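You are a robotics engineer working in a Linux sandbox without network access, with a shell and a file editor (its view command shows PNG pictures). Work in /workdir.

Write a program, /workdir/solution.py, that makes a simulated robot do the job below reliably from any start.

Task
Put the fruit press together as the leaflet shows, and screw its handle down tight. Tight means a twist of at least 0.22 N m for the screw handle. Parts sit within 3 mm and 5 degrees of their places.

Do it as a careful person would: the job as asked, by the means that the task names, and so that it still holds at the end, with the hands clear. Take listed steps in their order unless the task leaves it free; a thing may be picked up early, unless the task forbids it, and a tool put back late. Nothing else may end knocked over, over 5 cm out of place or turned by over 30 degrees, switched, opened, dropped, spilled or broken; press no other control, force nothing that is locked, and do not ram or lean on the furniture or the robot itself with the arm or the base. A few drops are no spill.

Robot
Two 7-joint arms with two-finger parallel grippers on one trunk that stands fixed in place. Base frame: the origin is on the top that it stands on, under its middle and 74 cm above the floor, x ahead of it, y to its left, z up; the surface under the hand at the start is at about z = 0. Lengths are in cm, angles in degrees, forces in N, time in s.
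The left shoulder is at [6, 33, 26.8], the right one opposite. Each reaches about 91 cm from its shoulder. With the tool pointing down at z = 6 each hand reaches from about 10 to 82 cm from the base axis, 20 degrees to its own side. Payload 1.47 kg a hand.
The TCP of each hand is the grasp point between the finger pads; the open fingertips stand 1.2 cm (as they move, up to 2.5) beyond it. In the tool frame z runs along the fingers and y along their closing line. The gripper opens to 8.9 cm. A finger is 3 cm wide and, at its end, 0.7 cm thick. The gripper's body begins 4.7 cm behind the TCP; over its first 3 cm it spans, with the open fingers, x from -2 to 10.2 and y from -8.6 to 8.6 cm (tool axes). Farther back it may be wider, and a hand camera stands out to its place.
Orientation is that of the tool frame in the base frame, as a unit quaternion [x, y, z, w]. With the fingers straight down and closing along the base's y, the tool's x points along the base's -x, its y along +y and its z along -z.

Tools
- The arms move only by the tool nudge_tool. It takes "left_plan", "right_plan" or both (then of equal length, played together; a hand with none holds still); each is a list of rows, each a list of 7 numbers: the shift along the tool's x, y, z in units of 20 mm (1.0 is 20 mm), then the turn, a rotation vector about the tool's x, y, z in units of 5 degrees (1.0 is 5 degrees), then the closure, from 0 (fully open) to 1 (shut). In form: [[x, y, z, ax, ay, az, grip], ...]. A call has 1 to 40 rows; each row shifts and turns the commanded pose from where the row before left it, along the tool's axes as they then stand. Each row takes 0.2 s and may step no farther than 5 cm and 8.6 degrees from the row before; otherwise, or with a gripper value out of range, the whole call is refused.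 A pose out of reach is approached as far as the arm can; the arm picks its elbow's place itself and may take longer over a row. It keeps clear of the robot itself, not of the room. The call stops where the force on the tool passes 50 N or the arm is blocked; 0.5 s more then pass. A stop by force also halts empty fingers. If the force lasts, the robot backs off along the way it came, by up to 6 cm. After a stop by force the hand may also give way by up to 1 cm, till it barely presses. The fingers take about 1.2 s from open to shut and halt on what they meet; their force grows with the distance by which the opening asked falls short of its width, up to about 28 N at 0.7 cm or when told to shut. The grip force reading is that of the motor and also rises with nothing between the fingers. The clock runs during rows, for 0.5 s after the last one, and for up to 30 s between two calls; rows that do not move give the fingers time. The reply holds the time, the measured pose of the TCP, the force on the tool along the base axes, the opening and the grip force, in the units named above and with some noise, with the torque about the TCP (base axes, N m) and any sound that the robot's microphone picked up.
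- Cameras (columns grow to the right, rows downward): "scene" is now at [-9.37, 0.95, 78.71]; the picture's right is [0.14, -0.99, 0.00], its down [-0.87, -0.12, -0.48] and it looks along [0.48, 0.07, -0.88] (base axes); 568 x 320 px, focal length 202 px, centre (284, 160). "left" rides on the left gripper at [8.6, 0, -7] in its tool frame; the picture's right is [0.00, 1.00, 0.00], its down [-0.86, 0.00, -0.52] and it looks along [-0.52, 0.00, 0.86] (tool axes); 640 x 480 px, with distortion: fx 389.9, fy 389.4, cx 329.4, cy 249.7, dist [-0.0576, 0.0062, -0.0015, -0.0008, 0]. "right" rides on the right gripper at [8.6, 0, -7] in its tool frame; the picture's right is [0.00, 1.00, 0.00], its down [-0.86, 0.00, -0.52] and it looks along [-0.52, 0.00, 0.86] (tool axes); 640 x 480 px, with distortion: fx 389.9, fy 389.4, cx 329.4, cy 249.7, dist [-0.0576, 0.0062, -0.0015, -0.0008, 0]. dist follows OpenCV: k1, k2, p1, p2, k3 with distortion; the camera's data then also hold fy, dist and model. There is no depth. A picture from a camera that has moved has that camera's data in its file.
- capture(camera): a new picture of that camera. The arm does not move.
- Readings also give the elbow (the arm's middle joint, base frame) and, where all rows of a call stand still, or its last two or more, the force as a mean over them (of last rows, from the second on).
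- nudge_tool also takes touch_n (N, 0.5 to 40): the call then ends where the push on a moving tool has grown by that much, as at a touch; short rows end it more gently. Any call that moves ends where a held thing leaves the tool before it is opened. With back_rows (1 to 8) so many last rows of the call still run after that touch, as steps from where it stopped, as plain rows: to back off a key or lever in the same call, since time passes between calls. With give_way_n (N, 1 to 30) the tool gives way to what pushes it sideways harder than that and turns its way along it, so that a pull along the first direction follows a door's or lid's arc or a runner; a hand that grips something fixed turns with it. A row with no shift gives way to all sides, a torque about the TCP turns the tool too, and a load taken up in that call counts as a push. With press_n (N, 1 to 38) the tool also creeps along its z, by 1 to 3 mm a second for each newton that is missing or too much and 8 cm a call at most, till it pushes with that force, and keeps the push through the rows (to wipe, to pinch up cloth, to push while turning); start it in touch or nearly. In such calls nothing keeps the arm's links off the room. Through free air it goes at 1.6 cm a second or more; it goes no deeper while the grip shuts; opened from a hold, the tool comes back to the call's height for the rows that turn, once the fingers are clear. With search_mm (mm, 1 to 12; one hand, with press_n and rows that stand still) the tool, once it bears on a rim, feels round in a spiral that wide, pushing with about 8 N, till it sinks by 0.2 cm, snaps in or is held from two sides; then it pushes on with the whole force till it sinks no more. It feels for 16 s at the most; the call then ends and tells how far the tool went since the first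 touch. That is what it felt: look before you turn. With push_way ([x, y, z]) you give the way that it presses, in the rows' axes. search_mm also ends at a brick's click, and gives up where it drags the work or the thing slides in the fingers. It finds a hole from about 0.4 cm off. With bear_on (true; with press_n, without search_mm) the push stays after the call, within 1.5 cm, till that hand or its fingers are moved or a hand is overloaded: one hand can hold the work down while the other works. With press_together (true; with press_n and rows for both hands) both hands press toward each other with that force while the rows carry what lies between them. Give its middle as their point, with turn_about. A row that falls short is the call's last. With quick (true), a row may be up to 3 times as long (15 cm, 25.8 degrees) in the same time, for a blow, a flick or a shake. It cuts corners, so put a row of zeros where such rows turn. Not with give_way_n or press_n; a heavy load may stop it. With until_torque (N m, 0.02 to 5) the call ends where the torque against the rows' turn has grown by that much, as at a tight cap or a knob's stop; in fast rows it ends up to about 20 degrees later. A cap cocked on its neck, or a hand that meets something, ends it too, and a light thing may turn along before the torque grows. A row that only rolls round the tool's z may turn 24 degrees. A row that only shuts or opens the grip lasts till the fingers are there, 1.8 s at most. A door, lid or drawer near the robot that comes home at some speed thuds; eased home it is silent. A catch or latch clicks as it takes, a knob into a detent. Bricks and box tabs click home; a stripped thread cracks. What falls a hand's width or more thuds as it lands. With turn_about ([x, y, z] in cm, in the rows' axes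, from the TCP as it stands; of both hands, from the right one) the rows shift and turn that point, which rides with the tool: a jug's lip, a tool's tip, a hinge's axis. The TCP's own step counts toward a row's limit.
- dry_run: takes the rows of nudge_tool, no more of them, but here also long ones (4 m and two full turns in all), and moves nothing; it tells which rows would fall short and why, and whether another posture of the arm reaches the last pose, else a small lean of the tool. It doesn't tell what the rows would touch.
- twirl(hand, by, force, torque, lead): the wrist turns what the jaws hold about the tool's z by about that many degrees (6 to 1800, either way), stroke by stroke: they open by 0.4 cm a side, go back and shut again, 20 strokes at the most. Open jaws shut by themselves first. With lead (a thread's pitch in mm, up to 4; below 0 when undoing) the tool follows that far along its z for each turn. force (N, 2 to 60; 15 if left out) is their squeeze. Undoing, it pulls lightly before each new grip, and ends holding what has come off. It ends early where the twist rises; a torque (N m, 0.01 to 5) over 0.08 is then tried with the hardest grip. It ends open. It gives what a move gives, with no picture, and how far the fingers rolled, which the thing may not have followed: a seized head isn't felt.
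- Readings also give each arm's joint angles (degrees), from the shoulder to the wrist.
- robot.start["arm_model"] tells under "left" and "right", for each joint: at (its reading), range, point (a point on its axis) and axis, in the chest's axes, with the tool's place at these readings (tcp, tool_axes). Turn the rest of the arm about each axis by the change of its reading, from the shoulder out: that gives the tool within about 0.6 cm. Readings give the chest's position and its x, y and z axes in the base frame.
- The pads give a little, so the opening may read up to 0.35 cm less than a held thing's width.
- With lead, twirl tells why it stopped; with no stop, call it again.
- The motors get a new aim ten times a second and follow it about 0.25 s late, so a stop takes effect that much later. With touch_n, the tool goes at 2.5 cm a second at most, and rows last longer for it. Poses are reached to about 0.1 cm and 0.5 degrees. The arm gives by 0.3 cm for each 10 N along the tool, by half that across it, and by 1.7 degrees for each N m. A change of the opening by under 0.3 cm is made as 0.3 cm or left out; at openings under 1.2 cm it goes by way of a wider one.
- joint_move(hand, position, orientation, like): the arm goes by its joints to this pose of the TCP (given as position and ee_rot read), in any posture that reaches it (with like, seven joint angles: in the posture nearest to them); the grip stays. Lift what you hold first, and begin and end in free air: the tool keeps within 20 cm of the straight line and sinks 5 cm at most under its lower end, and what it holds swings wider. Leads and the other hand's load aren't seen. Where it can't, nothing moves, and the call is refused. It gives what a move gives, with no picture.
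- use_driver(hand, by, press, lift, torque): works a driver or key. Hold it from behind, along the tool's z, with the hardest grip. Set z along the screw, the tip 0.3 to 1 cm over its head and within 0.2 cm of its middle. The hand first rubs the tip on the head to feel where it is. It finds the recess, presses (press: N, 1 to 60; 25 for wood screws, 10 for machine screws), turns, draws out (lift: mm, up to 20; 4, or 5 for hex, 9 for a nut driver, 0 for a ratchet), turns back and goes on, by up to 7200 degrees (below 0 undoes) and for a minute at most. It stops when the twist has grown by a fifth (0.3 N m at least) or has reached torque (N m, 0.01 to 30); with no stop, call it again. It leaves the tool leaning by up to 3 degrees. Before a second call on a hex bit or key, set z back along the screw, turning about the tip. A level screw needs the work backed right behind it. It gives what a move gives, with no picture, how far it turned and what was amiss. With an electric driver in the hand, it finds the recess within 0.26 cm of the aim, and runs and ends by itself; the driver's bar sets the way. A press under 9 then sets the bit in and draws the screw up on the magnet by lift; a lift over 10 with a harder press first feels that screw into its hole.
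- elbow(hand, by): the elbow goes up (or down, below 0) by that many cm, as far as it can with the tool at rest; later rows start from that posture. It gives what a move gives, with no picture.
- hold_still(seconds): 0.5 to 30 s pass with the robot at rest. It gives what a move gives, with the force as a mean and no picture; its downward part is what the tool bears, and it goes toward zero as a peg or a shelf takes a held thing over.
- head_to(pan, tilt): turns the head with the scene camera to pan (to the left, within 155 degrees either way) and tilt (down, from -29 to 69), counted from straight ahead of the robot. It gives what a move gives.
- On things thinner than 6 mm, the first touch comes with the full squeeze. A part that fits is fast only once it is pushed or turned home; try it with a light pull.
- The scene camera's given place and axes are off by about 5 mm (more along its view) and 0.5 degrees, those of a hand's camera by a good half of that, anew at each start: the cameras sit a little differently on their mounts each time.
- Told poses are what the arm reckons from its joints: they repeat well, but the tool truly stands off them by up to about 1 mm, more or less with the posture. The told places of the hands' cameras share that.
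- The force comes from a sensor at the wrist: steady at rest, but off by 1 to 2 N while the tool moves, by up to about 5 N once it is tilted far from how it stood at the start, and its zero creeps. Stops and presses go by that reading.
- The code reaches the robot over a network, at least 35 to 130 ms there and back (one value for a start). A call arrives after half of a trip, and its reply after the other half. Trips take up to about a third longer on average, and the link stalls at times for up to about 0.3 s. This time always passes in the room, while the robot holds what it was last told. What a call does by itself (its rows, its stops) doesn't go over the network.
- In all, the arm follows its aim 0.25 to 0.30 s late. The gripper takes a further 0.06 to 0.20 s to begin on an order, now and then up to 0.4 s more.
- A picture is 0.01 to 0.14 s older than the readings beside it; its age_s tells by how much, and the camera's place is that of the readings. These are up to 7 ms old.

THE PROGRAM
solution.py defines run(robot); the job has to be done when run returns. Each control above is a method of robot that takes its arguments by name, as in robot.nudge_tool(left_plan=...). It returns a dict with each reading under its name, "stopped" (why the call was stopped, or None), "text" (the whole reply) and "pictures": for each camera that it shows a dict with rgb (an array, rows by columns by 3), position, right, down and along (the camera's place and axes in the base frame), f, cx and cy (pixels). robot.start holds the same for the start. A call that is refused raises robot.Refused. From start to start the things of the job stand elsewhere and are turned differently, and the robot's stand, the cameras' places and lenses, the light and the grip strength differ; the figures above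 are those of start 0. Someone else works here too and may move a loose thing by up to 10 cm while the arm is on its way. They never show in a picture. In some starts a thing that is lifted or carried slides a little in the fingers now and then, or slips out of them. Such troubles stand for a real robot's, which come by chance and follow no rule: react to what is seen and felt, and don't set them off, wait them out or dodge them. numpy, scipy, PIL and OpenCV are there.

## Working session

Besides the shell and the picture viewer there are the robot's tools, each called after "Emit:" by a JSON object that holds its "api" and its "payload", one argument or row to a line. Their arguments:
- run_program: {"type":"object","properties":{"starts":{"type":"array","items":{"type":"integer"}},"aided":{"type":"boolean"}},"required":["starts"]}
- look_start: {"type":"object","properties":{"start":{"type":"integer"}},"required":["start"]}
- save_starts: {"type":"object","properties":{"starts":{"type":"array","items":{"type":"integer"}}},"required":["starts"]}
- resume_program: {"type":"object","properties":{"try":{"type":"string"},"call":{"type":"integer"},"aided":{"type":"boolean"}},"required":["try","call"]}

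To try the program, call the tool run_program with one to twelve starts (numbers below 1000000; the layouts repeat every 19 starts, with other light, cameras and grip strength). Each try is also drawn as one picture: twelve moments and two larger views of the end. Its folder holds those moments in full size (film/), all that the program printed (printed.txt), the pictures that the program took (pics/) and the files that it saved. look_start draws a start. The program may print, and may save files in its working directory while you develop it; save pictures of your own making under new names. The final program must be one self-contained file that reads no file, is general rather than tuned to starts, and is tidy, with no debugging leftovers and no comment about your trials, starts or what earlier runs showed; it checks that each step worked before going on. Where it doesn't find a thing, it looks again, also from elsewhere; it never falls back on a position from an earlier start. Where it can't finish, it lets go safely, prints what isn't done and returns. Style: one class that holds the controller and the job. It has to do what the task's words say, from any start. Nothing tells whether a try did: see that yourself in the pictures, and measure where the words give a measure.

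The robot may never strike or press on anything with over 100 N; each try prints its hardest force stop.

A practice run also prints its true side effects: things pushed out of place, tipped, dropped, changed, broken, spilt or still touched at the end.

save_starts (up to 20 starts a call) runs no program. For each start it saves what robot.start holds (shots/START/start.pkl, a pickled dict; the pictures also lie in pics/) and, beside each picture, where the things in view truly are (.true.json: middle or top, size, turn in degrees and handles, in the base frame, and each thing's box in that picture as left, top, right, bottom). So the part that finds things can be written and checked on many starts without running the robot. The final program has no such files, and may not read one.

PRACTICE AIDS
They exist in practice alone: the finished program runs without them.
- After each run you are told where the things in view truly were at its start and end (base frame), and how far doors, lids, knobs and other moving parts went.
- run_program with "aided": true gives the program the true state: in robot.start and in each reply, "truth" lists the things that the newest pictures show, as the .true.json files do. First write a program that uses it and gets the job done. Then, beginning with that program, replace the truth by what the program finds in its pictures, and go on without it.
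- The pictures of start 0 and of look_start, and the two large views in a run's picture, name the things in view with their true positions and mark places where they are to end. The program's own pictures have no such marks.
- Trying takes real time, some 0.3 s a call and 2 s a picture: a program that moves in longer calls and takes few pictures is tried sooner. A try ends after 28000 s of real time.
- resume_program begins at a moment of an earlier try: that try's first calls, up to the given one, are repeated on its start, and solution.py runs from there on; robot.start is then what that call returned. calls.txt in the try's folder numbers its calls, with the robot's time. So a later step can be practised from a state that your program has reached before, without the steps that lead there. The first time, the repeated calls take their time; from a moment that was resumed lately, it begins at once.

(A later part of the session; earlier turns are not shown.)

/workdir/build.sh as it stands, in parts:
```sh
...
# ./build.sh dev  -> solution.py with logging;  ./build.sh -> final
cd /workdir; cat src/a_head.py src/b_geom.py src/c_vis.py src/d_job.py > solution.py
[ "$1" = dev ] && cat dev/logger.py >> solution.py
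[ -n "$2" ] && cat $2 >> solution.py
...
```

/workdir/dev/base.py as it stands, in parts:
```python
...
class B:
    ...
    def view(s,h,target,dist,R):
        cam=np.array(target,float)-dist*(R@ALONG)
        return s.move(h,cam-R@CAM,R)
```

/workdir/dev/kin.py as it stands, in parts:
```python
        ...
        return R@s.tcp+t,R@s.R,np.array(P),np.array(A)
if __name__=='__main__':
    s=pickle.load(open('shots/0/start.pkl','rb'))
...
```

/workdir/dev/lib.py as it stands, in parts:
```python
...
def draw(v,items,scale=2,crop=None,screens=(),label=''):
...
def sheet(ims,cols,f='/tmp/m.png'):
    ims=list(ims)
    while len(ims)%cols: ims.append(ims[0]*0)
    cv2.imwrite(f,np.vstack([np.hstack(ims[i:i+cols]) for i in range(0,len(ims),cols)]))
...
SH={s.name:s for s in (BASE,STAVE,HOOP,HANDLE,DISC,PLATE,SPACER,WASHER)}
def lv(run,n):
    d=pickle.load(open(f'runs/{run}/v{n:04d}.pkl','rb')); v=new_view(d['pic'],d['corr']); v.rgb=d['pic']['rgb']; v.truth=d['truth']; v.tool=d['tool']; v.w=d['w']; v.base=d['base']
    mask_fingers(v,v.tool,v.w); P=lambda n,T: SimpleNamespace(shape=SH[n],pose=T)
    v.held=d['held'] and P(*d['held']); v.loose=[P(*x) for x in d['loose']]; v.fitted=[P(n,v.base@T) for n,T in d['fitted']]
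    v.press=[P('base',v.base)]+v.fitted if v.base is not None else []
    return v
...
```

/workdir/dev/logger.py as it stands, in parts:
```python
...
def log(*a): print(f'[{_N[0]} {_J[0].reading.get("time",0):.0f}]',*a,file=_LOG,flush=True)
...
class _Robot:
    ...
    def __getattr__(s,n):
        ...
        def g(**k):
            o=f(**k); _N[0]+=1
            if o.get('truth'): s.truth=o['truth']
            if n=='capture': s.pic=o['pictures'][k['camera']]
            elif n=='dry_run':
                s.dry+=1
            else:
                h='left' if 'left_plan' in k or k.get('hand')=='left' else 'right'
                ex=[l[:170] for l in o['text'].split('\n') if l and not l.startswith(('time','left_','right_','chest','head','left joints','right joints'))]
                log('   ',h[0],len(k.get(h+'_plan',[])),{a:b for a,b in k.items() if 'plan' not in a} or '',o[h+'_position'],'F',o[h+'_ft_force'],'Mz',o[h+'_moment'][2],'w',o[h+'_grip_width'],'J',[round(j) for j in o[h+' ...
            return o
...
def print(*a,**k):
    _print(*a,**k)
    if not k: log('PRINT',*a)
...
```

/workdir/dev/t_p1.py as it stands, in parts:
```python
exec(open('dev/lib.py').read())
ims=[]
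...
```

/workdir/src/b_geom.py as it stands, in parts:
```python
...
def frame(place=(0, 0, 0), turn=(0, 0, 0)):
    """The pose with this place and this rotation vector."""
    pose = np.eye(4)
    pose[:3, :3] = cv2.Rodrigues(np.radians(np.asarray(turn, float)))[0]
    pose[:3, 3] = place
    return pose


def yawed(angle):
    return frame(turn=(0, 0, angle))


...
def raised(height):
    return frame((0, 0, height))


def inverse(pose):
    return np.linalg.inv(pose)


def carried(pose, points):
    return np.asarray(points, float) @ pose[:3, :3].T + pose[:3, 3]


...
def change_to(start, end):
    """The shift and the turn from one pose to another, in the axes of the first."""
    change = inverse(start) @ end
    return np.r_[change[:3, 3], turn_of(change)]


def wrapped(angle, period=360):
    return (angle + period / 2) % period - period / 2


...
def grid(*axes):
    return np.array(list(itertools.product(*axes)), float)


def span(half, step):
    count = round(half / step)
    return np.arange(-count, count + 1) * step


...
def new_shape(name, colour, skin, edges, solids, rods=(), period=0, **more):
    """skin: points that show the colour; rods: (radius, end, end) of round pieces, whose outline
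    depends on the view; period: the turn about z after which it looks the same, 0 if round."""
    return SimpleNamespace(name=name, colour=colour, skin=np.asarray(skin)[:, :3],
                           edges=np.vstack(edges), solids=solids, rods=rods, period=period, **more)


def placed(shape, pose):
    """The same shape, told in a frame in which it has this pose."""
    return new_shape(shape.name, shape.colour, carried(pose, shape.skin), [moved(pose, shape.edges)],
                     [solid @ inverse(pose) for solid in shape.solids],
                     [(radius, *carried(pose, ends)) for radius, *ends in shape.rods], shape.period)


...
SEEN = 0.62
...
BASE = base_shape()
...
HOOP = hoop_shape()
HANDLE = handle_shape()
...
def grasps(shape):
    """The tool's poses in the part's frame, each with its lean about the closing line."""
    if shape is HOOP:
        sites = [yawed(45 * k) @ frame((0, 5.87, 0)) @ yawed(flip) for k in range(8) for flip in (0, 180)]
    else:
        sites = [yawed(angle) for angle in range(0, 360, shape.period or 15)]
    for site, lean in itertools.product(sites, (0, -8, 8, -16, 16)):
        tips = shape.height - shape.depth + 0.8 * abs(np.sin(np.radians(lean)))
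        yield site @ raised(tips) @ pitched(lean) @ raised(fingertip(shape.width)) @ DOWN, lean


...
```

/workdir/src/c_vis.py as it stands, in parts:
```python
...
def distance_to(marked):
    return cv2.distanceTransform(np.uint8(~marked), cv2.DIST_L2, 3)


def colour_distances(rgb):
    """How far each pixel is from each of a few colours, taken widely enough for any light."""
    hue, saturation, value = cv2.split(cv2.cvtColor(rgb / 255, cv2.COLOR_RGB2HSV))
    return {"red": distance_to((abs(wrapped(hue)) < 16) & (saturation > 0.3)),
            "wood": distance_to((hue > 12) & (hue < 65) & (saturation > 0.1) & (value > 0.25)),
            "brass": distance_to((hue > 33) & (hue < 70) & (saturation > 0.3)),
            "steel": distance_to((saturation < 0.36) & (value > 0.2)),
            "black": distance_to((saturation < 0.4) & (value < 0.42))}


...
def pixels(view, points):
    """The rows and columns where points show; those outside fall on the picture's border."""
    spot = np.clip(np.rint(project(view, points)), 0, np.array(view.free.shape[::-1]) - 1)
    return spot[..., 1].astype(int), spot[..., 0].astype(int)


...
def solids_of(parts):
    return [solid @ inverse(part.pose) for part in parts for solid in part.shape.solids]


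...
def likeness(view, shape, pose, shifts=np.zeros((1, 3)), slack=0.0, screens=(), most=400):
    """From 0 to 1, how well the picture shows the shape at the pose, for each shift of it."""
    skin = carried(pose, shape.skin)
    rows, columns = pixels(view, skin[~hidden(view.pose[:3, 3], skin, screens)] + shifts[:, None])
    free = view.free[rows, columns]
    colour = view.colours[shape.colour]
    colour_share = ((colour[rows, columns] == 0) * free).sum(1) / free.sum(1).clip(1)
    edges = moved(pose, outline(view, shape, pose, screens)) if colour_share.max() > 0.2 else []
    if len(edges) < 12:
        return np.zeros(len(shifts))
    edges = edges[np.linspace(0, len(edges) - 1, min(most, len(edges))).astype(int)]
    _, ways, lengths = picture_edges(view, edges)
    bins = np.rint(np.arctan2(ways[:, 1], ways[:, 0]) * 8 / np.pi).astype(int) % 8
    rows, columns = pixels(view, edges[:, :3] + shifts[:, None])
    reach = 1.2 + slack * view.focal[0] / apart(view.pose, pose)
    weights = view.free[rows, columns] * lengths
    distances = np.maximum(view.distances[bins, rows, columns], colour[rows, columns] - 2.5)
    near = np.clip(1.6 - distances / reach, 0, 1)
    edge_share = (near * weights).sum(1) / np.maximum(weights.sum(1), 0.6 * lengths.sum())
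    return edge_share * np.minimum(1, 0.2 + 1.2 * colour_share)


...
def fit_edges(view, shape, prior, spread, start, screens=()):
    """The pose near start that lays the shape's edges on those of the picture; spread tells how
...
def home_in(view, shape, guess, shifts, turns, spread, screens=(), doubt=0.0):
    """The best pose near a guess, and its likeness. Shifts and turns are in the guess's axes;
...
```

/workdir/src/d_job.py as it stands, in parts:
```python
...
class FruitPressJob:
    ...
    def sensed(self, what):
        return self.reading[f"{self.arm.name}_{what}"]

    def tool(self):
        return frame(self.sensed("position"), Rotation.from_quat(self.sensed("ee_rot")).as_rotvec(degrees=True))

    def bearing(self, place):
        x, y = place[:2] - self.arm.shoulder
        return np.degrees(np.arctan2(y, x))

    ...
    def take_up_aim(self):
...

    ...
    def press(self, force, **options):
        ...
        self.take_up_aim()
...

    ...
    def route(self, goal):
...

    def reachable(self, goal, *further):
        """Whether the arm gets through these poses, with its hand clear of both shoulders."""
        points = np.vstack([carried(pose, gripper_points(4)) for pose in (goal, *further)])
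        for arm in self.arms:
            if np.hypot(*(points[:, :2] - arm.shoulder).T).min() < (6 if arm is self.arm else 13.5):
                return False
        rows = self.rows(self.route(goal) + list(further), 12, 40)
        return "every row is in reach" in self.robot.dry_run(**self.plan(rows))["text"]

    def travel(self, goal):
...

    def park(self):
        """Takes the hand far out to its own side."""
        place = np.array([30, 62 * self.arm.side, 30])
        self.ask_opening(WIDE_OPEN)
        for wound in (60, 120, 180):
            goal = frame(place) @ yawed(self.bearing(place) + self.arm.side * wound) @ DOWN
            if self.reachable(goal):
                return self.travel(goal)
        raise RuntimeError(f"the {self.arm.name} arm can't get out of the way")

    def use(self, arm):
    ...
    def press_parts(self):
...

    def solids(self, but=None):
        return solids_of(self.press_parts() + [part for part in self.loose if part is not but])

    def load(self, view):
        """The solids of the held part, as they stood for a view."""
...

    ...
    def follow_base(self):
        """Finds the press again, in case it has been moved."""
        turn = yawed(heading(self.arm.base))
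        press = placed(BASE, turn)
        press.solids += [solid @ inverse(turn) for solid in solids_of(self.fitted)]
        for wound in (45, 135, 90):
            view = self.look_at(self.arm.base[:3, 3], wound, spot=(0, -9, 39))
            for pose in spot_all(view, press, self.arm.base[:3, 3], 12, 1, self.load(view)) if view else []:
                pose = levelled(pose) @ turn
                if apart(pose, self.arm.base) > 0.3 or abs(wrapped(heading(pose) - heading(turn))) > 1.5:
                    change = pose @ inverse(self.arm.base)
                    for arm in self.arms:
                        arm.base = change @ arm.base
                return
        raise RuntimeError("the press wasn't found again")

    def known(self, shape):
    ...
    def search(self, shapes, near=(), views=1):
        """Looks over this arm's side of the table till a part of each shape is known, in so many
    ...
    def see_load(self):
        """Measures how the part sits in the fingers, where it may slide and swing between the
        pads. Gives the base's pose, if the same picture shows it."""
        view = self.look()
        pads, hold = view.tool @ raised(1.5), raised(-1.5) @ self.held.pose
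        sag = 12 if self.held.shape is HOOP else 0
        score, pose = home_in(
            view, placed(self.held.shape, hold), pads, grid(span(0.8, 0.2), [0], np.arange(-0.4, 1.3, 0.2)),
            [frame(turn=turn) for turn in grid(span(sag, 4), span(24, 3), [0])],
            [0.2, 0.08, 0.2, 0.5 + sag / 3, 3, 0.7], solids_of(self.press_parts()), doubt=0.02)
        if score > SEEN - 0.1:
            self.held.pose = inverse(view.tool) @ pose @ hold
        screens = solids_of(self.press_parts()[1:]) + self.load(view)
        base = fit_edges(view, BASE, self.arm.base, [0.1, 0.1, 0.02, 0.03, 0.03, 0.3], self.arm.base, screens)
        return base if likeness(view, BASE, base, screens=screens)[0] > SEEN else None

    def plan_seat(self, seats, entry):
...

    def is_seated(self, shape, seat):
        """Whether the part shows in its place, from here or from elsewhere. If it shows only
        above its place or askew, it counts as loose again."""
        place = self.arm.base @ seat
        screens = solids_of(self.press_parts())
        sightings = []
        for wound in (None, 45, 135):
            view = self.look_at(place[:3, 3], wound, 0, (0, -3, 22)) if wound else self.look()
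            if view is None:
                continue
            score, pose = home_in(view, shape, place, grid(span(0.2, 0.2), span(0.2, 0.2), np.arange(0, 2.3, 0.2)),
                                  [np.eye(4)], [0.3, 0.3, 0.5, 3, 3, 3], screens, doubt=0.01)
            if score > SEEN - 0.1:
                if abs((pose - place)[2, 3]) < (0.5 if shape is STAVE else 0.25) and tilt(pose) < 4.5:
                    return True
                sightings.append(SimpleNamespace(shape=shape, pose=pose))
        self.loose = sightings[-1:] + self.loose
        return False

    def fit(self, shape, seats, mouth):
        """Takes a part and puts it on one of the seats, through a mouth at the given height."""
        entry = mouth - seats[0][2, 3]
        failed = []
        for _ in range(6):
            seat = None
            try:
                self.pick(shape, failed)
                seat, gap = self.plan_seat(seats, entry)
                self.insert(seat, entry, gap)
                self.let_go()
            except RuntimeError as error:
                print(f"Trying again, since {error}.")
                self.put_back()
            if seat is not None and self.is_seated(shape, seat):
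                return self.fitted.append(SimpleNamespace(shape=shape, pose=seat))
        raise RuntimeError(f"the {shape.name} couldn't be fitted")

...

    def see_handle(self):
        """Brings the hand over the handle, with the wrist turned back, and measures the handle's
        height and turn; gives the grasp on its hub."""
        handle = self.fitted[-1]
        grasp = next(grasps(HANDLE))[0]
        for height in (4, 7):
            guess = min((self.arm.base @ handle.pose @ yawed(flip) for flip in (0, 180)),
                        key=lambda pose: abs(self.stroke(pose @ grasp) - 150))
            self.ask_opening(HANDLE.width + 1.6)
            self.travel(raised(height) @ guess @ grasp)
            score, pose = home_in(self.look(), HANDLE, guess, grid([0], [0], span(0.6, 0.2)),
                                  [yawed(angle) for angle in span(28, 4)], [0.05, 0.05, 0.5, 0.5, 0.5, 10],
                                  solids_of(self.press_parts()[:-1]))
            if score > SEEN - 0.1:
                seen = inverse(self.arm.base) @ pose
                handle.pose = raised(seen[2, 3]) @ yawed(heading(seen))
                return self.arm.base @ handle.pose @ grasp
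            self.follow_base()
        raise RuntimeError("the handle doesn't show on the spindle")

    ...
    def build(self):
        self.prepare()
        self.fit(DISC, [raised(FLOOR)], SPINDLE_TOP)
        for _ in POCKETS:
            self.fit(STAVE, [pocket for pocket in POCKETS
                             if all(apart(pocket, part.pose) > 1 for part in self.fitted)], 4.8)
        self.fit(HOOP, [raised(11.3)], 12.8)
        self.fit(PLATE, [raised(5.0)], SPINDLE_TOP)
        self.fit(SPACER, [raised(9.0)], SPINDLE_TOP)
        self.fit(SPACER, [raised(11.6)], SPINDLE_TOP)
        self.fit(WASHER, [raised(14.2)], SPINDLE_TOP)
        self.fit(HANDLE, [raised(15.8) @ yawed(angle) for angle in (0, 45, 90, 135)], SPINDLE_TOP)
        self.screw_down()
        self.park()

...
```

View /tmp/m.png

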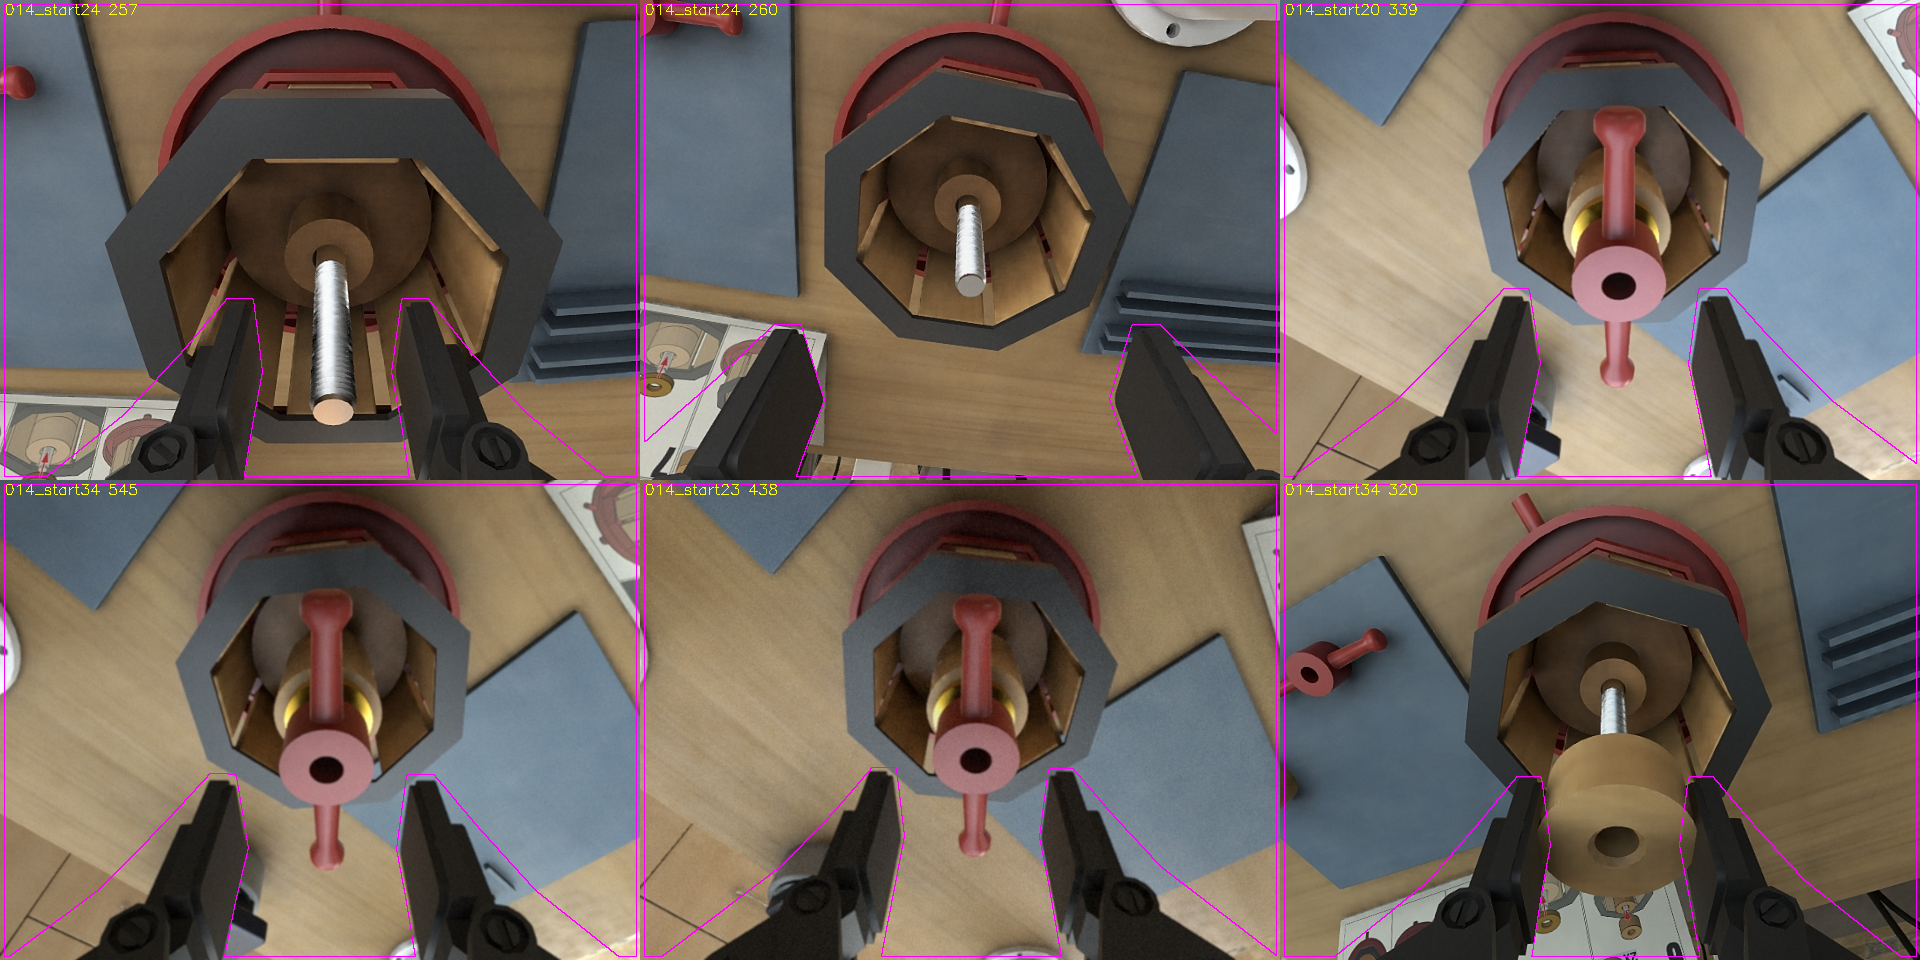

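```bash
cd /workdir && python3 - <<'E'
import re
p='src/c_vis.py'; s=open(p).read()
s=s.replace('''distance_to((abs(wrapped(hue)) < 16) & (saturation > 0.3))''','''distance_to((abs(wrapped(hue + 12)) < 28) & (saturation > 0.15))''')
s=s.replace('''(saturation > 0.1) & (value > 0.25))''','''(saturation > 0.1) & (value > 0.08))''')
s=s.replace('''    distances = np.maximum(view.distances[bins, rows, columns], colour[rows, columns] - 2.5)
''','''    distances = view.distances[bins, rows, columns]
    if shape.name == "stave":
        distances = np.maximum(distances, colour[rows, columns] - 2.5)
''')
open(p,'w').write(s)
E
cat > dev/t_ver.py <<'E'
exec(open('dev/lib.py').read())
import re,collections
def entries(run):
    seat=None
    for l in open(f'runs/{run}/log.txt'):
        m=re.match(r'\[(\d+) \d+\] SEAT (.*?) \[(.*?)\] h(\S+) t',l)
        if m: seat=frame([float(x) for x in m[3].split()])@yawed(float(m[4])); continue
        m=re.match(r'\[(\d+) \d+\]   fit (is_seated|see_handle|see_load|approach) (.*?) (\d\.\d\d) \[(.*?)\] \[(.*?)\]',l)
        if m: yield int(m[1]),m[2],m[3],float(m[4]),seat,np.array(m[5].split(),float),np.array(m[6].split(),float)
if __name__=='__main__':
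  res=collections.defaultdict(list)
  for run in sys.argv[1:]:
    for n,who,name,sc,seat,dp,dr in entries(run):
        if who=='is_seated' and name!='stave':
            v=lv(run,n); sh=SH[name]; place=v.base@seat; scr=solids_of(v.press)
            s,pose=home_in(v,sh,place,grid(span(0.2,0.2),span(0.2,0.2),np.arange(0,2.3,0.2)),[np.eye(4)],[0.3,0.3,0.5,3,3,3],scr,doubt=0.01)
            res[name].append(f'{run[-2:]}/{n}:{sc:.2f}>{s:.2f}({(pose-place)[2,3]:.2f})')
        if who=='see_handle' and sc<0.7:
            v=lv(run,n); g=v.fitted[-1].pose
            s,pose=home_in(v,HANDLE,g,grid([0],[0],span(0.6,0.2)),[yawed(a) for a in span(28,4)],[0.05,0.05,0.5,0.5,0.5,10],solids_of(v.press[:-1]))
            res['see_handle'].append(f'{run[-2:]}/{n}:{sc:.2f}>{s:.2f}')
  for k,x in res.items(): print(k,*x)
E
python3 dev/t_ver.py 014_start2{0,1,2,3,4} 014_start3{4,5,7} 012_start2{6,8} 012_start30 011_start0
```

```text
sieve disc 20/85:0.78>0.78(0.06) 21/71:0.72>0.72(-0.01) 22/65:0.68>0.69(-0.01) 23/130:0.72>0.72(0.10) 24/94:0.83>0.83(-0.07) 34/91:0.72>0.72(-0.01) 35/113:0.77>0.77(0.05) 37/84:0.68>0.68(0.11) 26/60:0.73>0.73(-0.04) 28/58:0.72>0.72(0.01) 30/58:0.72>0.72(-0.08) t0/142:0.76>0.76(0.03)
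hoop 20/219:0.00>0.00(0.00) 20/222:0.00>0.00(-0.17) 20/225:0.04>0.00(-0.13) 20/248:0.93>0.93(-0.07) 21/208:0.88>0.92(-0.04) 22/203:0.65>0.72(-0.20) 23/280:0.90>0.91(-0.12) 24/233:0.93>0.94(-0.14) 34/291:0.93>0.93(-0.13) 35/253:0.88>0.88(-0.01) 37/260:0.87>0.89(-0.09) 26/198:0.91>0.91(-0.19) 28/197:0.55>0.69(-0.08) 30/196:0.82>0.86(-0.11) t0/303:0.86>0.86(-0.14)
pressing plate 20/265:0.76>0.85(0.00) 21/227:0.76>0.81(0.00) 22/220:0.47>0.79(-0.02) 22/223:0.60>0.79(-0.01) 23/297:0.82>0.85(0.00) 24/257:0.40>0.87(-0.01) 24/260:0.39>0.82(-0.05) 24/263:0.44>0.86(-0.07) 34/308:0.70>0.88(-0.02) 35/270:0.59>0.80(-0.06) 37/367:0.00>0.00(0.00) 37/370:0.20>0.27(0.09) 37/373:0.11>0.18(0.04) 26/215:0.54>0.86(-0.05) 28/221:0.67>0.81(-0.01) 30/250:0.78>0.79(-0.08) t0/320:0.77>0.78(0.00)
spacer block 20/282:0.85>0.94(0.09) 20/297:0.85>0.85(0.18) 21/244:0.95>0.95(0.09) 21/259:0.83>0.83(0.09) 22/240:0.83>0.85(-0.06) 22/255:0.84>0.84(-0.05) 23/314:0.94>0.94(0.04) 23/339:0.00>0.00(0.00) 23/342:0.25>0.25(-0.03) 23/345:0.21>0.24(-0.15) 23/397:0.89>0.89(0.08) 34/334:0.00>0.00(0.00) 34/337:0.19>0.32(0.30) 34/340:0.17>0.30(0.02) 34/364:0.00>0.00(0.00) 34/367:0.12>0.19(0.25) 34/370:0.17>0.27(0.00) 34/422:0.67>0.95(-0.00) 34/437:0.80>0.80(0.01) 35/287:0.82>0.91(0.08) 35/302:0.77>0.77(0.11) 26/232:0.84>0.93(-0.05) 26/247:0.81>0.81(-0.08) 28/241:0.92>0.92(0.04) 28/259:0.79>0.79(0.08) 30/267:0.88>0.89(0.04) 30/282:0.83>0.83(0.07) t0/337:0.93>0.93(-0.03) t0/352:0.79>0.80(0.03)
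washer 20/312:0.89>0.89(-0.04) 21/274:0.68>0.90(0.03) 22/270:0.79>0.81(-0.04) 23/412:0.92>0.92(-0.04) 34/461:0.00>0.00(0.00) 34/464:0.32>0.32(0.29) 34/467:0.22>0.22(0.33) 34/519:0.92>0.92(0.04) 35/317:0.65>0.85(0.09) 26/262:0.85>0.85(-0.07) 28/277:0.80>0.80(-0.04) 30/297:0.82>0.82(-0.04) t0/367:0.76>0.76(0.06)
handle 20/328:0.73>0.74(0.10) 21/292:0.81>0.81(0.10) 22/285:0.69>0.69(0.02) 23/427:0.72>0.75(0.07) 34/534:0.83>0.83(0.15) 35/332:0.79>0.79(0.16) 26/277:0.88>0.88(-0.01) 28/292:0.87>0.87(0.09) 30/312:0.84>0.84(0.10) t0/382:0.85>0.85(0.04)
see_handle 20/339:0.43>0.81 21/303:0.61>0.75 21/310:0.63>0.76 21/317:0.63>0.75 21/324:0.61>0.76 21/331:0.61>0.75 21/338:0.62>0.78 21/345:0.65>0.80 21/352:0.64>0.80 21/359:0.63>0.76 21/366:0.62>0.77 21/373:0.62>0.76 21/380:0.62>0.78 23/438:0.48>0.74 34/545:0.43>0.80
```

```bash
cd /workdir
for r in runs/01[124]_*; do grep -E "GRASP.*(disc|plate)" $r/log.txt | awk -v r=$r '{print substr(r,6), $0}' | sed -E 's/ +/ /g; s/\[ /[/g' | python3 -c "
import sys,re,math
for l in sys.stdin:
    m=re.search(r'(disc|plate) \[(\S+) (\S+)',l); print(l.strip()[:110],'r=%.1f'%math.hypot(float(m[2])-6,float(m[3])-33))
" ; done | awk '{split($NF,a,"="); if (a[2]<24) print}'; cat dev/kin.py
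```

```text
011_start0 [74 64] GRASP sieve disc [22.26 28.42 0.88] h-0.7 t8.8 wound 44 lean 15 r=16.9
011_start0 [121 77] GRASP sieve disc [16.92 28.57 0.14] h2.3 t0.0 wound 146 lean 15 r=11.8
011_start0 [306 401] GRASP pressing plate [20.16 46.63 0.56] h-0.1 t6.9 wound 75 lean 0 r=19.7
012_start28 [200 297] GRASP pressing plate [24.99 30.35 0.76] h-0.0 t0.0 wound 68 lean 0 dry 38 r=19.2
012_start30 [236 286] GRASP pressing plate [20.13 32.62 0.67] h3.1 t6.4 wound 127 lean 15 dry 75 r=14.1
012_start37 [66 65] GRASP sieve disc [17.68 21.57 0.97] h-0.0 t0.0 wound 72 lean 15 dry 38 r=16.3
012_start37 [254 311] GRASP pressing plate [17.84 37.04 0.82] h-0.0 t0.0 wound 39 lean 15 dry 91 r=12.5
014_start20 [71 80] GRASP left sieve disc [20.9 26.74 1.04] h0.0 t0.1 wound 67 lean 8 dry 38 r=16.2
014_start20 [251 364] GRASP left pressing plate [19.24 43.1 0.76] h0.0 t0.1 wound 68 lean 0 dry 67 r=16.7
014_start22 [206 320] GRASP left pressing plate [27.59 37.36 0.74] h0.0 t0.0 wound 64 lean 0 dry 40 r=22.0
014_start23 [105 77] GRASP left sieve disc [21.36 31.71 0.88] h-0.2 t7.8 wound 48 lean 16 dry 72 r=15.4
014_start23 [283 355] GRASP left pressing plate [23.53 44.79 0.85] h-0.0 t0.1 wound 71 lean 0 dry 98 r=21.1
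014_start24 [79 81] GRASP left sieve disc [19.21 39.63 0.69] h0.0 t0.1 wound 47 lean 8 dry 46 r=14.8
014_start24 [236 309] GRASP left pressing plate [11.18 53.39 0.57] h-2.0 t8.0 wound 71 lean 0 dry 69 r=21.0
014_start34 [77 77] GRASP left sieve disc [20.19 33.72 0.88] h-0.0 t0.1 wound 41 lean 8 dry 44 r=14.2
014_start35 [98 77] GRASP left sieve disc [20.68 30.95 0.93] h1.6 t8.7 wound 38 lean 16 dry 65 r=14.8
014_start37 [70 78] GRASP left sieve disc [17.63 21.57 0.99] h-0.0 t0.0 wound 73 lean 8 dry 37 r=16.3
014_start37 [287 419] GRASP left pressing plate [17.79 37.05 0.79] h0.0 t0.1 wound 147 lean 8 dry 96 r=12.5
014_start37 [308 432] GRASP left pressing plate [17.7 37. 0.85] h-0.4 t0.3 wound 190 lean 8 dry 111 r=12.4
014_start37 [343 442] GRASP left pressing plate [17.74 37. 0.87] h1.9 t0.2 wound 149 lean 8 dry 140 r=12.4
import numpy as np, pickle
from scipy.spatial.transform import Rotation as Rot
np.set_printoptions(precision=2, suppress=True, linewidth=200)
class Arm:
    def __init__(s,m,chest=(0,0,26.8)):
        s.at=np.array(m['at']); s.rng=np.array(m['range']); s.P=np.array(m['point'])+chest; s.A=np.array(m['axis']); s.A/=np.linalg.norm(s.A,axis=1)[:,None]
        s.tcp=np.array(m['tcp'])+chest; s.R=np.array(m['tool_axes']).T
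    def fk(s,q):
        R=np.eye(3); t=np.zeros(3); P=[];A=[]
        for i in range(7):
            P.append(R@s.P[i]+t); A.append(R@s.A[i])
            Ri=Rot.from_rotvec(s.A[i]*np.radians(q[i]-s.at[i])).as_matrix()
            t=t+R@(s.P[i]-Ri@s.P[i]); R=R@Ri
        return R@s.tcp+t,R@s.R,np.array(P),np.array(A)
if __name__=='__main__':
    s=pickle.load(open('shots/0/start.pkl','rb'))
    for h in ('left','right'):
        a=Arm(s['arm_model'][h])
        print(a.fk([0]*7))
    a=Arm(s['arm_model']['left'])
    for q in ([12.0, -61.1, -7.1, 171.1, -5.5, 75.3, -169.5],[39.4, -58.5, -30.1, 172.8, -22.0, 72.7, -146.7]):
        p,R,P,A=a.fk(q); print(p,P,np.linalg.norm(P[4]-P[0]))
    for j4 in range(100,182,10):
        p,R,P,A=a.fk([0,0,0,j4,0,0,0]); print(j4,np.linalg.norm(P[4]-P[0]))
```

```bash
cd /workdir && awk '{n=substr($1,2)+0} n>=283&&n<=373' runs/014_start37/log.txt | sed -E 's/ +/ /g; s/\[ /[/g' | cut -c1-230; python3 dev/kin.py | tail -32; python3 -c "
import pickle
s=pickle.load(open('shots/0/start.pkl','rb')); print(s['arm_model']['left']['range'])"
```

```text
[287 419] GRASP left pressing plate [17.79 37.05 0.79] h0.0 t0.1 wound 147 lean 8 dry 96
[288 419] l 12 [18.08, 36.96, 10.76] F [0.2, 0.2, 1.2] Mz 0.02 w 5.56 J [14, -80, -33, 181, -33, 88, -1] stops so far: 1, the hardest at 50 N
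[289 426] fit approach pressing plate 0.78 [-0.08 -0.05 0.06] [0.11 -0.28 -0.45]
[290 426] l 1 [18.24, 36.83, 8.15] F [-0.1, 0.0, 1.1] Mz 0.02 w 5.56 J [31, -98, -60, 181, -58, 105, 17] stops so far: 1, the hardest at 50 N
[291 428] l 6 {'touch_n': 8} [18.11, 36.94, 6.43] F [0.3, 0.1, 1.3] Mz 0.02 w 5.56 J [36, -116, -75, 181, -71, 123, 23] left hand out of reach, approached as far as the arm can: row 6 (row 6: joint 2, 4 at its end (1 is at the sho
[291 429] PRINT Trying again, since the fingers missed the pressing plate.
[292 429] l 1 [18.1, 36.94, 6.42] F [0.4, 0.2, 1.4] Mz 0.02 w 6.36 J [36, -116, -75, 181, -71, 123, 23] stops so far: 1, the hardest at 50 N
[293 430] l 3 [18.15, 36.89, 10.39] F [-0.1, 0.2, 1.3] Mz 0.01 w 6.36 J [41, -105, -56, 177, -54, 114, 24] stops so far: 1, the hardest at 50 N
[308 432] GRASP left pressing plate [17.7 37. 0.85] h-0.4 t0.3 wound 190 lean 8 dry 111
[309 432] l 12 [18.14, 37.11, 11.23] F [0.1, 0.6, 1.7] Mz 0.02 w 5.56 J [24, -93, -50, 177, -44, 100, 52] stops so far: 1, the hardest at 50 N
[310 437] fit approach pressing plate 0.72 [0.04 -0. 0.01] [0.22 -0.09 2.31]
[311 437] l 1 [18.37, 37.28, 8.53] F [-0.1, 0.3, 1.4] Mz 0.02 w 5.56 J [19, -91, -58, 180, -52, 96, 52] stops so far: 1, the hardest at 50 N
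[312 438] l 6 {'touch_n': 8} [18.16, 37.16, 6.34] F [0.3, 0.3, 1.6] Mz 0.02 w 5.56 J [24, -108, -76, 181, -68, 112, 59] stops so far: 1, the hardest at 50 N
[312 440] PRINT Trying again, since the fingers missed the pressing plate.
[313 440] l 1 [18.15, 37.17, 6.33] F [0.1, 0.4, 1.9] Mz 0.02 w 6.36 J [24, -108, -76, 181, -68, 112, 59] stops so far: 1, the hardest at 50 N
[314 441] l 3 [18.15, 37.16, 10.29] F [0.6, 0.3, 1.1] Mz 0.01 w 6.36 J [27, -100, -57, 178, -51, 106, 59] stops so far: 1, the hardest at 50 N
[343 442] GRASP left pressing plate [17.74 37. 0.87] h1.9 t0.2 wound 149 lean 8 dry 140
[344 442] l 12 [18.19, 36.94, 11.03] F [0.4, 0.3, 1.3] Mz 0.02 w 5.56 J [40, -102, -54, 176, -51, 111, 24] stops so far: 1, the hardest at 50 N
[345 449] fit approach pressing plate 0.75 [0.01 -0.02 0.05] [0.14 -0.16 -2.78]
[346 449] l 1 [18.36, 36.78, 8.46] F [-0.3, 0.3, 1.3] Mz 0.02 w 5.56 J [36, -101, -62, 180, -59, 109, 20] stops so far: 1, the hardest at 50 N
[347 451] l 6 {'touch_n': 8} [18.23, 36.89, 6.26] F [0.2, 0.0, 1.1] Mz 0.02 w 5.56 J [36, -116, -76, 181, -72, 123, 23] stops so far: 1, the hardest at 50 N
[348 453] l 1 [18.23, 36.88, 6.25] F [0.6, 0.1, 1.2] Mz 0.02 w 3.6 J [36, -116, -76, 181, -72, 123, 24] stops so far: 1, the hardest at 50 N
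[349 454] l 3 [18.13, 36.84, 8.71] F [0.4, 0.2, 0.5] Mz 0.01 w 3.6 J [40, -111, -64, 179, -61, 119, 25] stops so far: 1, the hardest at 50 N
[350 455] SEAT pressing plate [0. 0. 5.] h-135.0 t0.0 gap 1.7
[351 455] l 23 [28.79, 1.24, 22.71] F [-0.4, -0.4, 0.3] Mz 0.02 w 3.6 J [139, -45, -64, 129, -47, 83, -54] stops so far: 1, the hardest at 50 N
[352 462] fit see_load pressing plate 0.80 [-0.24 0.02 0.3 ] [0.73 11.53 -0.35]
[352 462] LOAD pressing plate base moved [0.01 -0.02 0.01 -0. 0. -0. ]
[353 462] l 2 [28.35, 0.86, 22.81] F [-0.8, -1.1, -0.6] Mz 0.03 w 3.6 J [143, -36, -64, 128, -49, 85, -50] stops so far: 1, the hardest at 50 N
[354 464] fit see_load pressing plate 0.69 [0. 0. 0.] [0.09 -0.11 -0.06]
[354 464] LOAD pressing plate base moved None
[356 464] l 13 [38.14, 0.03, 29.96] F [1.2, 0.4, 1.0] Mz 0.05 w 3.6 J [163, -59, -80, 84, -36, 111, -109] stops so far: 1, the hardest at 50 N
[359 468] l 14 [30.6, 10.43, 29.99] F [-0.2, 0.4, 1.1] Mz 0.03 w 3.6 J [97, -63, -47, 142, -29, 71, -31] stops so far: 1, the hardest at 50 N
[362 473] l 8 [36.55, 6.8, 30.04] F [0.8, 0.5, 1.2] Mz 0.01 w 3.6 J [128, -59, -67, 114, -30, 89, -73] stops so far: 1, the hardest at 50 N
[363 476] PRINT Trying again, since the press wasn't found again.
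[364 476] l 27 [19.06, 36.93, 9.5] F [9.9, 3.3, 4.3] Mz 0.24 w 3.32 J [41, -66, -54, 172, -44, 90, 17] stops so far: 1, the hardest at 50 N
[364 483] PRINT While putting it back, the left arm was held up on its way.
[365 483] l 1 [19.06, 36.9, 9.46] F [1.1, 0.7, 1.8] Mz 0.06 w 4.36 J [40, -66, -54, 172, -44, 89, 17] stops so far: 1, the hardest at 50 N
[366 485] l 3 [18.72, 36.72, 13.32] F [0.9, 0.7, 1.5] Mz 0.05 w 4.36 J [41, -71, -45, 168, -37, 97, 16] stops so far: 1, the hardest at 50 N
[367 486] fit is_seated pressing plate 0.00 [0. 0. 0.] [0. 0. -0.]
[369 486] l 29 [28.52, 1.28, 21.51] F [-0.3, 0.3, 0.8] Mz 0.01 w 8.88 J [134, -45, -66, 131, -41, 76, -100] stops so far: 1, the hardest at 50 N
[370 493] fit is_seated pressing plate 0.20 [0.13 -0.12 0.04] [0.45 1.09 0. ]
[372 493] l 14 [28.81, 1.11, 21.62] F [-0.3, -0.4, 1.0] Mz 0.01 w 8.88 J [118, -27, -57, 132, -25, 66, -24] stops so far: 1, the hardest at 50 N
[373 497] fit is_seated pressing plate 0.11 [0.05 -0.1 -0.16] [-0.34 -1.78 -0. ]
[373 497] SEATED pressing plate False
       [  3.49, -33.01,  90.36],
       [  3.49, -33.01,  90.36],
       [ -4.11, -33.  , 100.06]]), array([[ 0.,  0.,  1.],
       [-0.,  1.,  0.],
       [-0., -0.,  1.],
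       [-0.,  1., -0.],
       [-0.,  0.,  1.],
       [-0.,  1.,  0.],
       [-0.,  0.,  1.]]))
[22.95 31.37 15.73] [[  6.    33.    26.8 ]
 [  6.    33.    26.8 ]
 [-19.09  38.34  40.96]
 [-16.5   38.45  45.52]
 [ 17.87  32.78  41.  ]
 [ 17.87  32.78  41.  ]
 [ 24.38  31.39  30.64]] 18.509903184556574
[22.02 28.43 12.2 ] [[  6.    33.    26.8 ]
 [  6.    33.    26.8 ]
 [-13.3   48.86  42.11]
 [ -9.8   49.39  45.98]
 [ 19.95  32.73  37.57]
 [ 19.95  32.73  37.57]
 [ 24.57  28.51  26.96]] 17.62782760834538
100 50.859412142118806
110 47.17679883741562
120 43.14395242195674
130 38.794306192134265
140 34.1653646737293
150 29.299899603723688
160 24.249051143459997
170 19.081070704700576
180 13.910443074456358
[[-175.0, 175.0], [-116.0, 118.0], [-175.0, 175.0], [-3.0, 181.0], [-175.0, 175.0], [-95.0, 178.0], [-175.0, 175.0]]
```

```bash
cd /workdir && python3 - <<'E'
p='src/d_job.py'; s=open(p).read()
def rep(a,b):
    global s
    assert s.count(a)==1,(s.count(a),a)
    s=s.replace(a,b)
rep('''        """Whether the arm gets through these poses, with its hand clear of both shoulders."""
''','''        """Whether the arm gets through these poses with room to spare, its hand clear of both
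        shoulders."""
''')
rep('''        rows = self.rows(self.route(goal) + list(further), 12, 40)
''','''        goals = self.route(goal) + list(further)
        closer = frame(carried(yawed(self.bearing(goals[-1][:3, 3])), (-1.2, 0, 0))) @ goals[-1]
        rows = self.rows(goals + [closer], 12, 40)
''')
rep('''    def park(self):
''','''    def raise_elbow(self):
        """Brings the elbow back up, if it has swung out to a side."""
        across = carried(yawed(self.bearing(self.arm.aim[:3, 3])), (0, 1, 0))[:2]
        if abs((self.sensed("elbow")[:2] - self.arm.shoulder) @ across) > 12:
            self.reading = self.robot.elbow(hand=self.arm.name, by=15)
            self.take_up_aim()

    def park(self):
''')
rep('''            if self.reachable(goal):
                return self.travel(goal)
''','''            if self.reachable(goal):
                self.travel(goal)
                return self.raise_elbow()
''')
rep('''    def solids(self, but=None):
''','''    def press_shape(self):
        """The press so far, as one shape. From above, the hoop hides most of the base."""
        marks = [BASE] + [placed(HOOP, part.pose) for part in self.fitted if part.shape is HOOP]
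        return new_shape("base", marks[-1].colour, marks[-1].skin, [mark.edges for mark in marks],
                         BASE.solids + solids_of(self.fitted), period=45)

    def solids(self, but=None):
''')
rep('''        press = placed(BASE, turn)
        press.solids += [solid @ inverse(turn) for solid in solids_of(self.fitted)]
''','''        press = placed(self.press_shape(), turn)
''')
rep('''                        arm.base = change @ arm.base
                return
        raise RuntimeError("the press wasn't found again")
''','''                        arm.base = change @ arm.base
                return
''')
rep('''        screens = solids_of(self.press_parts()[1:]) + self.load(view)
        base = fit_edges(view, BASE, self.arm.base, [0.1, 0.1, 0.02, 0.03, 0.03, 0.3], self.arm.base, screens)
        return base if likeness(view, BASE, base, screens=screens)[0] > SEEN else None
''','''        press, screens = self.press_shape(), self.load(view)
        base = fit_edges(view, press, self.arm.base, [0.1, 0.1, 0.02, 0.03, 0.03, 0.3], self.arm.base, screens)
        return base if likeness(view, press, base, screens=screens)[0] > SEEN else None
''')
rep('raised(11.3)], 12.8','raised(11.2)], 12.8')
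rep('''            if seat is not None and self.is_seated(shape, seat):
''','''            if seat is not None and self.is_seated(shape, seat):
                self.raise_elbow()
''')
open(p,'w').write(s)
p='src/b_geom.py'; s=open(p).read()
rep('(0, -8, 8, -16, 16)','span(24, 8)')
open(p,'w').write(s)
p='dev/logger.py'; s=open(p).read()
rep('''if l and not l.startswith(('time',''','''if l and not l.startswith(('stops so far','time',''')
rep("""[round(j) for j in o[h+'_joint angles']],*ex[:1])""","""[round(j) for j in o[h+'_joint angles']],'E',[round(j) for j in o[h+'_elbow']],*ex[:2])""")
open(p,'w').write(s)
E
cat > dev/t_base.py <<'E'
exec(open('dev/t_ver.py').read().split("if __name__")[0])
def press_shape(v):
    fitted=[SimpleNamespace(shape=p.shape,pose=inverse(v.base)@p.pose) for p in v.fitted]
    for p in fitted:
        if p.shape is HOOP: p.pose[2,3]=float(os.environ.get('HZ',11.2))
    marks=[BASE]+[placed(HOOP,p.pose) for p in fitted if p.shape is HOOP]
    return new_shape("base",marks[-1].colour,marks[-1].skin,[m.edges for m in marks],BASE.solids+solids_of(fitted),period=45)
for run in sys.argv[1:]:
    out=[]
    for n,who,name,sc,seat,dp,dr in entries(run):
        if who=='see_load' and name not in('stave','sieve disc'):
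            v=lv(run,n); pr=press_shape(v); scr=solids_of([SimpleNamespace(shape=v.held.shape,pose=v.tool@v.held.pose@np.eye(4))])
            b=fit_edges(v,pr,v.base,[0.1,0.1,0.02,0.03,0.03,0.3],v.base,scr); d=change_to(v.base,b)
            out.append(f'{name[:2]}{n}:{likeness(v,pr,b,screens=scr)[0]:.2f}({d[0]:.2f},{d[1]:.2f},{d[5]:.1f})')
    print(run[-2:],*out)
E
python3 dev/t_base.py 014_start2{0,1,2,3,4} 014_start3{4,5,7} 012_start2{6,8}
```

```text
20 ho242:0.88(0.00,-0.02,-0.1) pr260:0.65(-0.01,-0.01,0.0) sp277:0.63(-0.03,0.01,-0.0) sp292:0.69(0.01,0.01,-0.1) wa307:0.64(-0.03,-0.00,-0.0) ha322:0.77(0.08,-0.00,0.2)
21 ho203:0.74(-0.01,0.02,-0.1) pr220:0.78(-0.02,0.04,0.1) sp239:0.82(0.06,0.06,0.0) sp254:0.82(0.03,0.05,-0.0) wa269:0.84(0.03,0.04,0.1) ha284:0.87(0.05,0.04,0.0)
22 ho197:0.89(0.01,-0.00,-0.1) pr215:0.64(-0.02,-0.00,0.1) sp235:0.81(0.01,0.02,-0.1) sp250:0.85(0.01,0.02,-0.2) wa265:0.83(0.01,-0.02,-0.1) ha280:0.85(0.01,0.02,-0.2)
23 ho274:0.75(0.00,-0.02,0.0) pr292:0.82(0.01,-0.07,0.0) sp309:0.81(0.02,-0.05,0.0) sp324:0.78(0.03,-0.05,-0.0) sp392:0.80(0.01,-0.08,-0.1) wa407:0.85(0.02,-0.07,-0.1) ha422:0.84(0.04,-0.04,0.0)
24 ho227:0.82(-0.00,-0.01,-0.0) pr252:0.62(0.03,-0.00,0.1)
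34 ho286:0.75(-0.00,-0.01,-0.0) pr303:0.78(0.02,0.04,-0.0) sp320:0.87(-0.00,0.02,-0.0) sp350:0.87(0.01,0.04,-0.1) sp417:0.86(-0.02,0.03,-0.1) sp432:0.88(0.01,0.05,-0.0) wa447:0.86(0.02,0.02,-0.0) wa514:0.87(0.07,0.03,-0.0) ha529:0.85(0.07,0.03,-0.0)
35 ho247:0.73(-0.02,-0.01,0.0) pr265:0.41(-0.00,0.00,0.1) sp282:0.51(-0.02,-0.01,0.1) sp297:0.50(-0.02,0.01,0.0) wa312:0.51(0.00,0.01,0.0) ha327:0.51(-0.01,0.00,-0.0)
37 ho253:0.76(0.02,-0.01,0.1) pr352:0.48(0.01,-0.02,-0.0) pr354:0.55(-0.03,0.12,0.1)
26 ho192:0.74(0.00,-0.00,0.1) pr210:0.81(-0.00,0.03,0.1) sp227:0.85(-0.02,0.02,0.1) sp242:0.88(-0.00,0.01,0.0) wa257:0.90(-0.02,0.06,0.0) ha272:0.91(-0.01,0.01,0.0)
28 ho192:0.83(0.04,0.02,0.0) pr209:0.58(-0.00,0.02,-0.1) pr216:0.60(0.00,0.05,-0.1) sp236:0.64(-0.02,0.01,-0.1) sp254:0.65(-0.00,0.00,-0.1) wa272:0.70(0.01,0.03,0.0) ha287:0.82(-0.02,0.09,0.0)
```

```bash
cd /workdir && cat > dev/t_b2.py <<'E'
exec(open('dev/t_base.py').read().split("for run in sys")[0])
ims=[]
for run,n in (('014_start35',282),('014_start37',352),('012_start28',209),('014_start24',252),('014_start20',277),('014_start22',215)):
    v=lv(run,n); pr=press_shape(v); scr=solids_of([SimpleNamespace(shape=v.held.shape,pose=v.tool@v.held.pose)])
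    b=fit_edges(v,pr,v.base,[0.1,0.1,0.02,0.03,0.03,0.3],v.base,scr)
    sk=carried(b,pr.skin); r,c=pixels(v,sk); hsv=cv2.cvtColor(v.image/255,cv2.COLOR_RGB2HSV)[r,c]
    print(run,n,np.median(hsv,0),hsv.max(0),(v.colours['black'][r,c]==0).mean())
    ims.append(draw(v,[(pr,b)],1,screens=scr,label=f'{run} {n}'))
sheet(ims,3)
E
python3 dev/t_b2.py
```

```text
014_start35 282 [109.493   0.035   0.322] [330.431   0.49    0.649] 0.75
014_start37 352 [31.144  0.352  0.322] [213.958   0.575   0.593] 0.5
012_start28 209 [45.824  0.158  0.311] [217.614   0.505   0.711] 0.5625
014_start24 252 [28.843  0.298  0.252] [247.484   0.611   0.576] 0.625
014_start20 277 [204.728   0.125   0.265] [215.382   0.41    0.674] 0.75
014_start22 215 [37.747  0.082  0.29 ] [210.436   0.574   0.646] 0.5625
```

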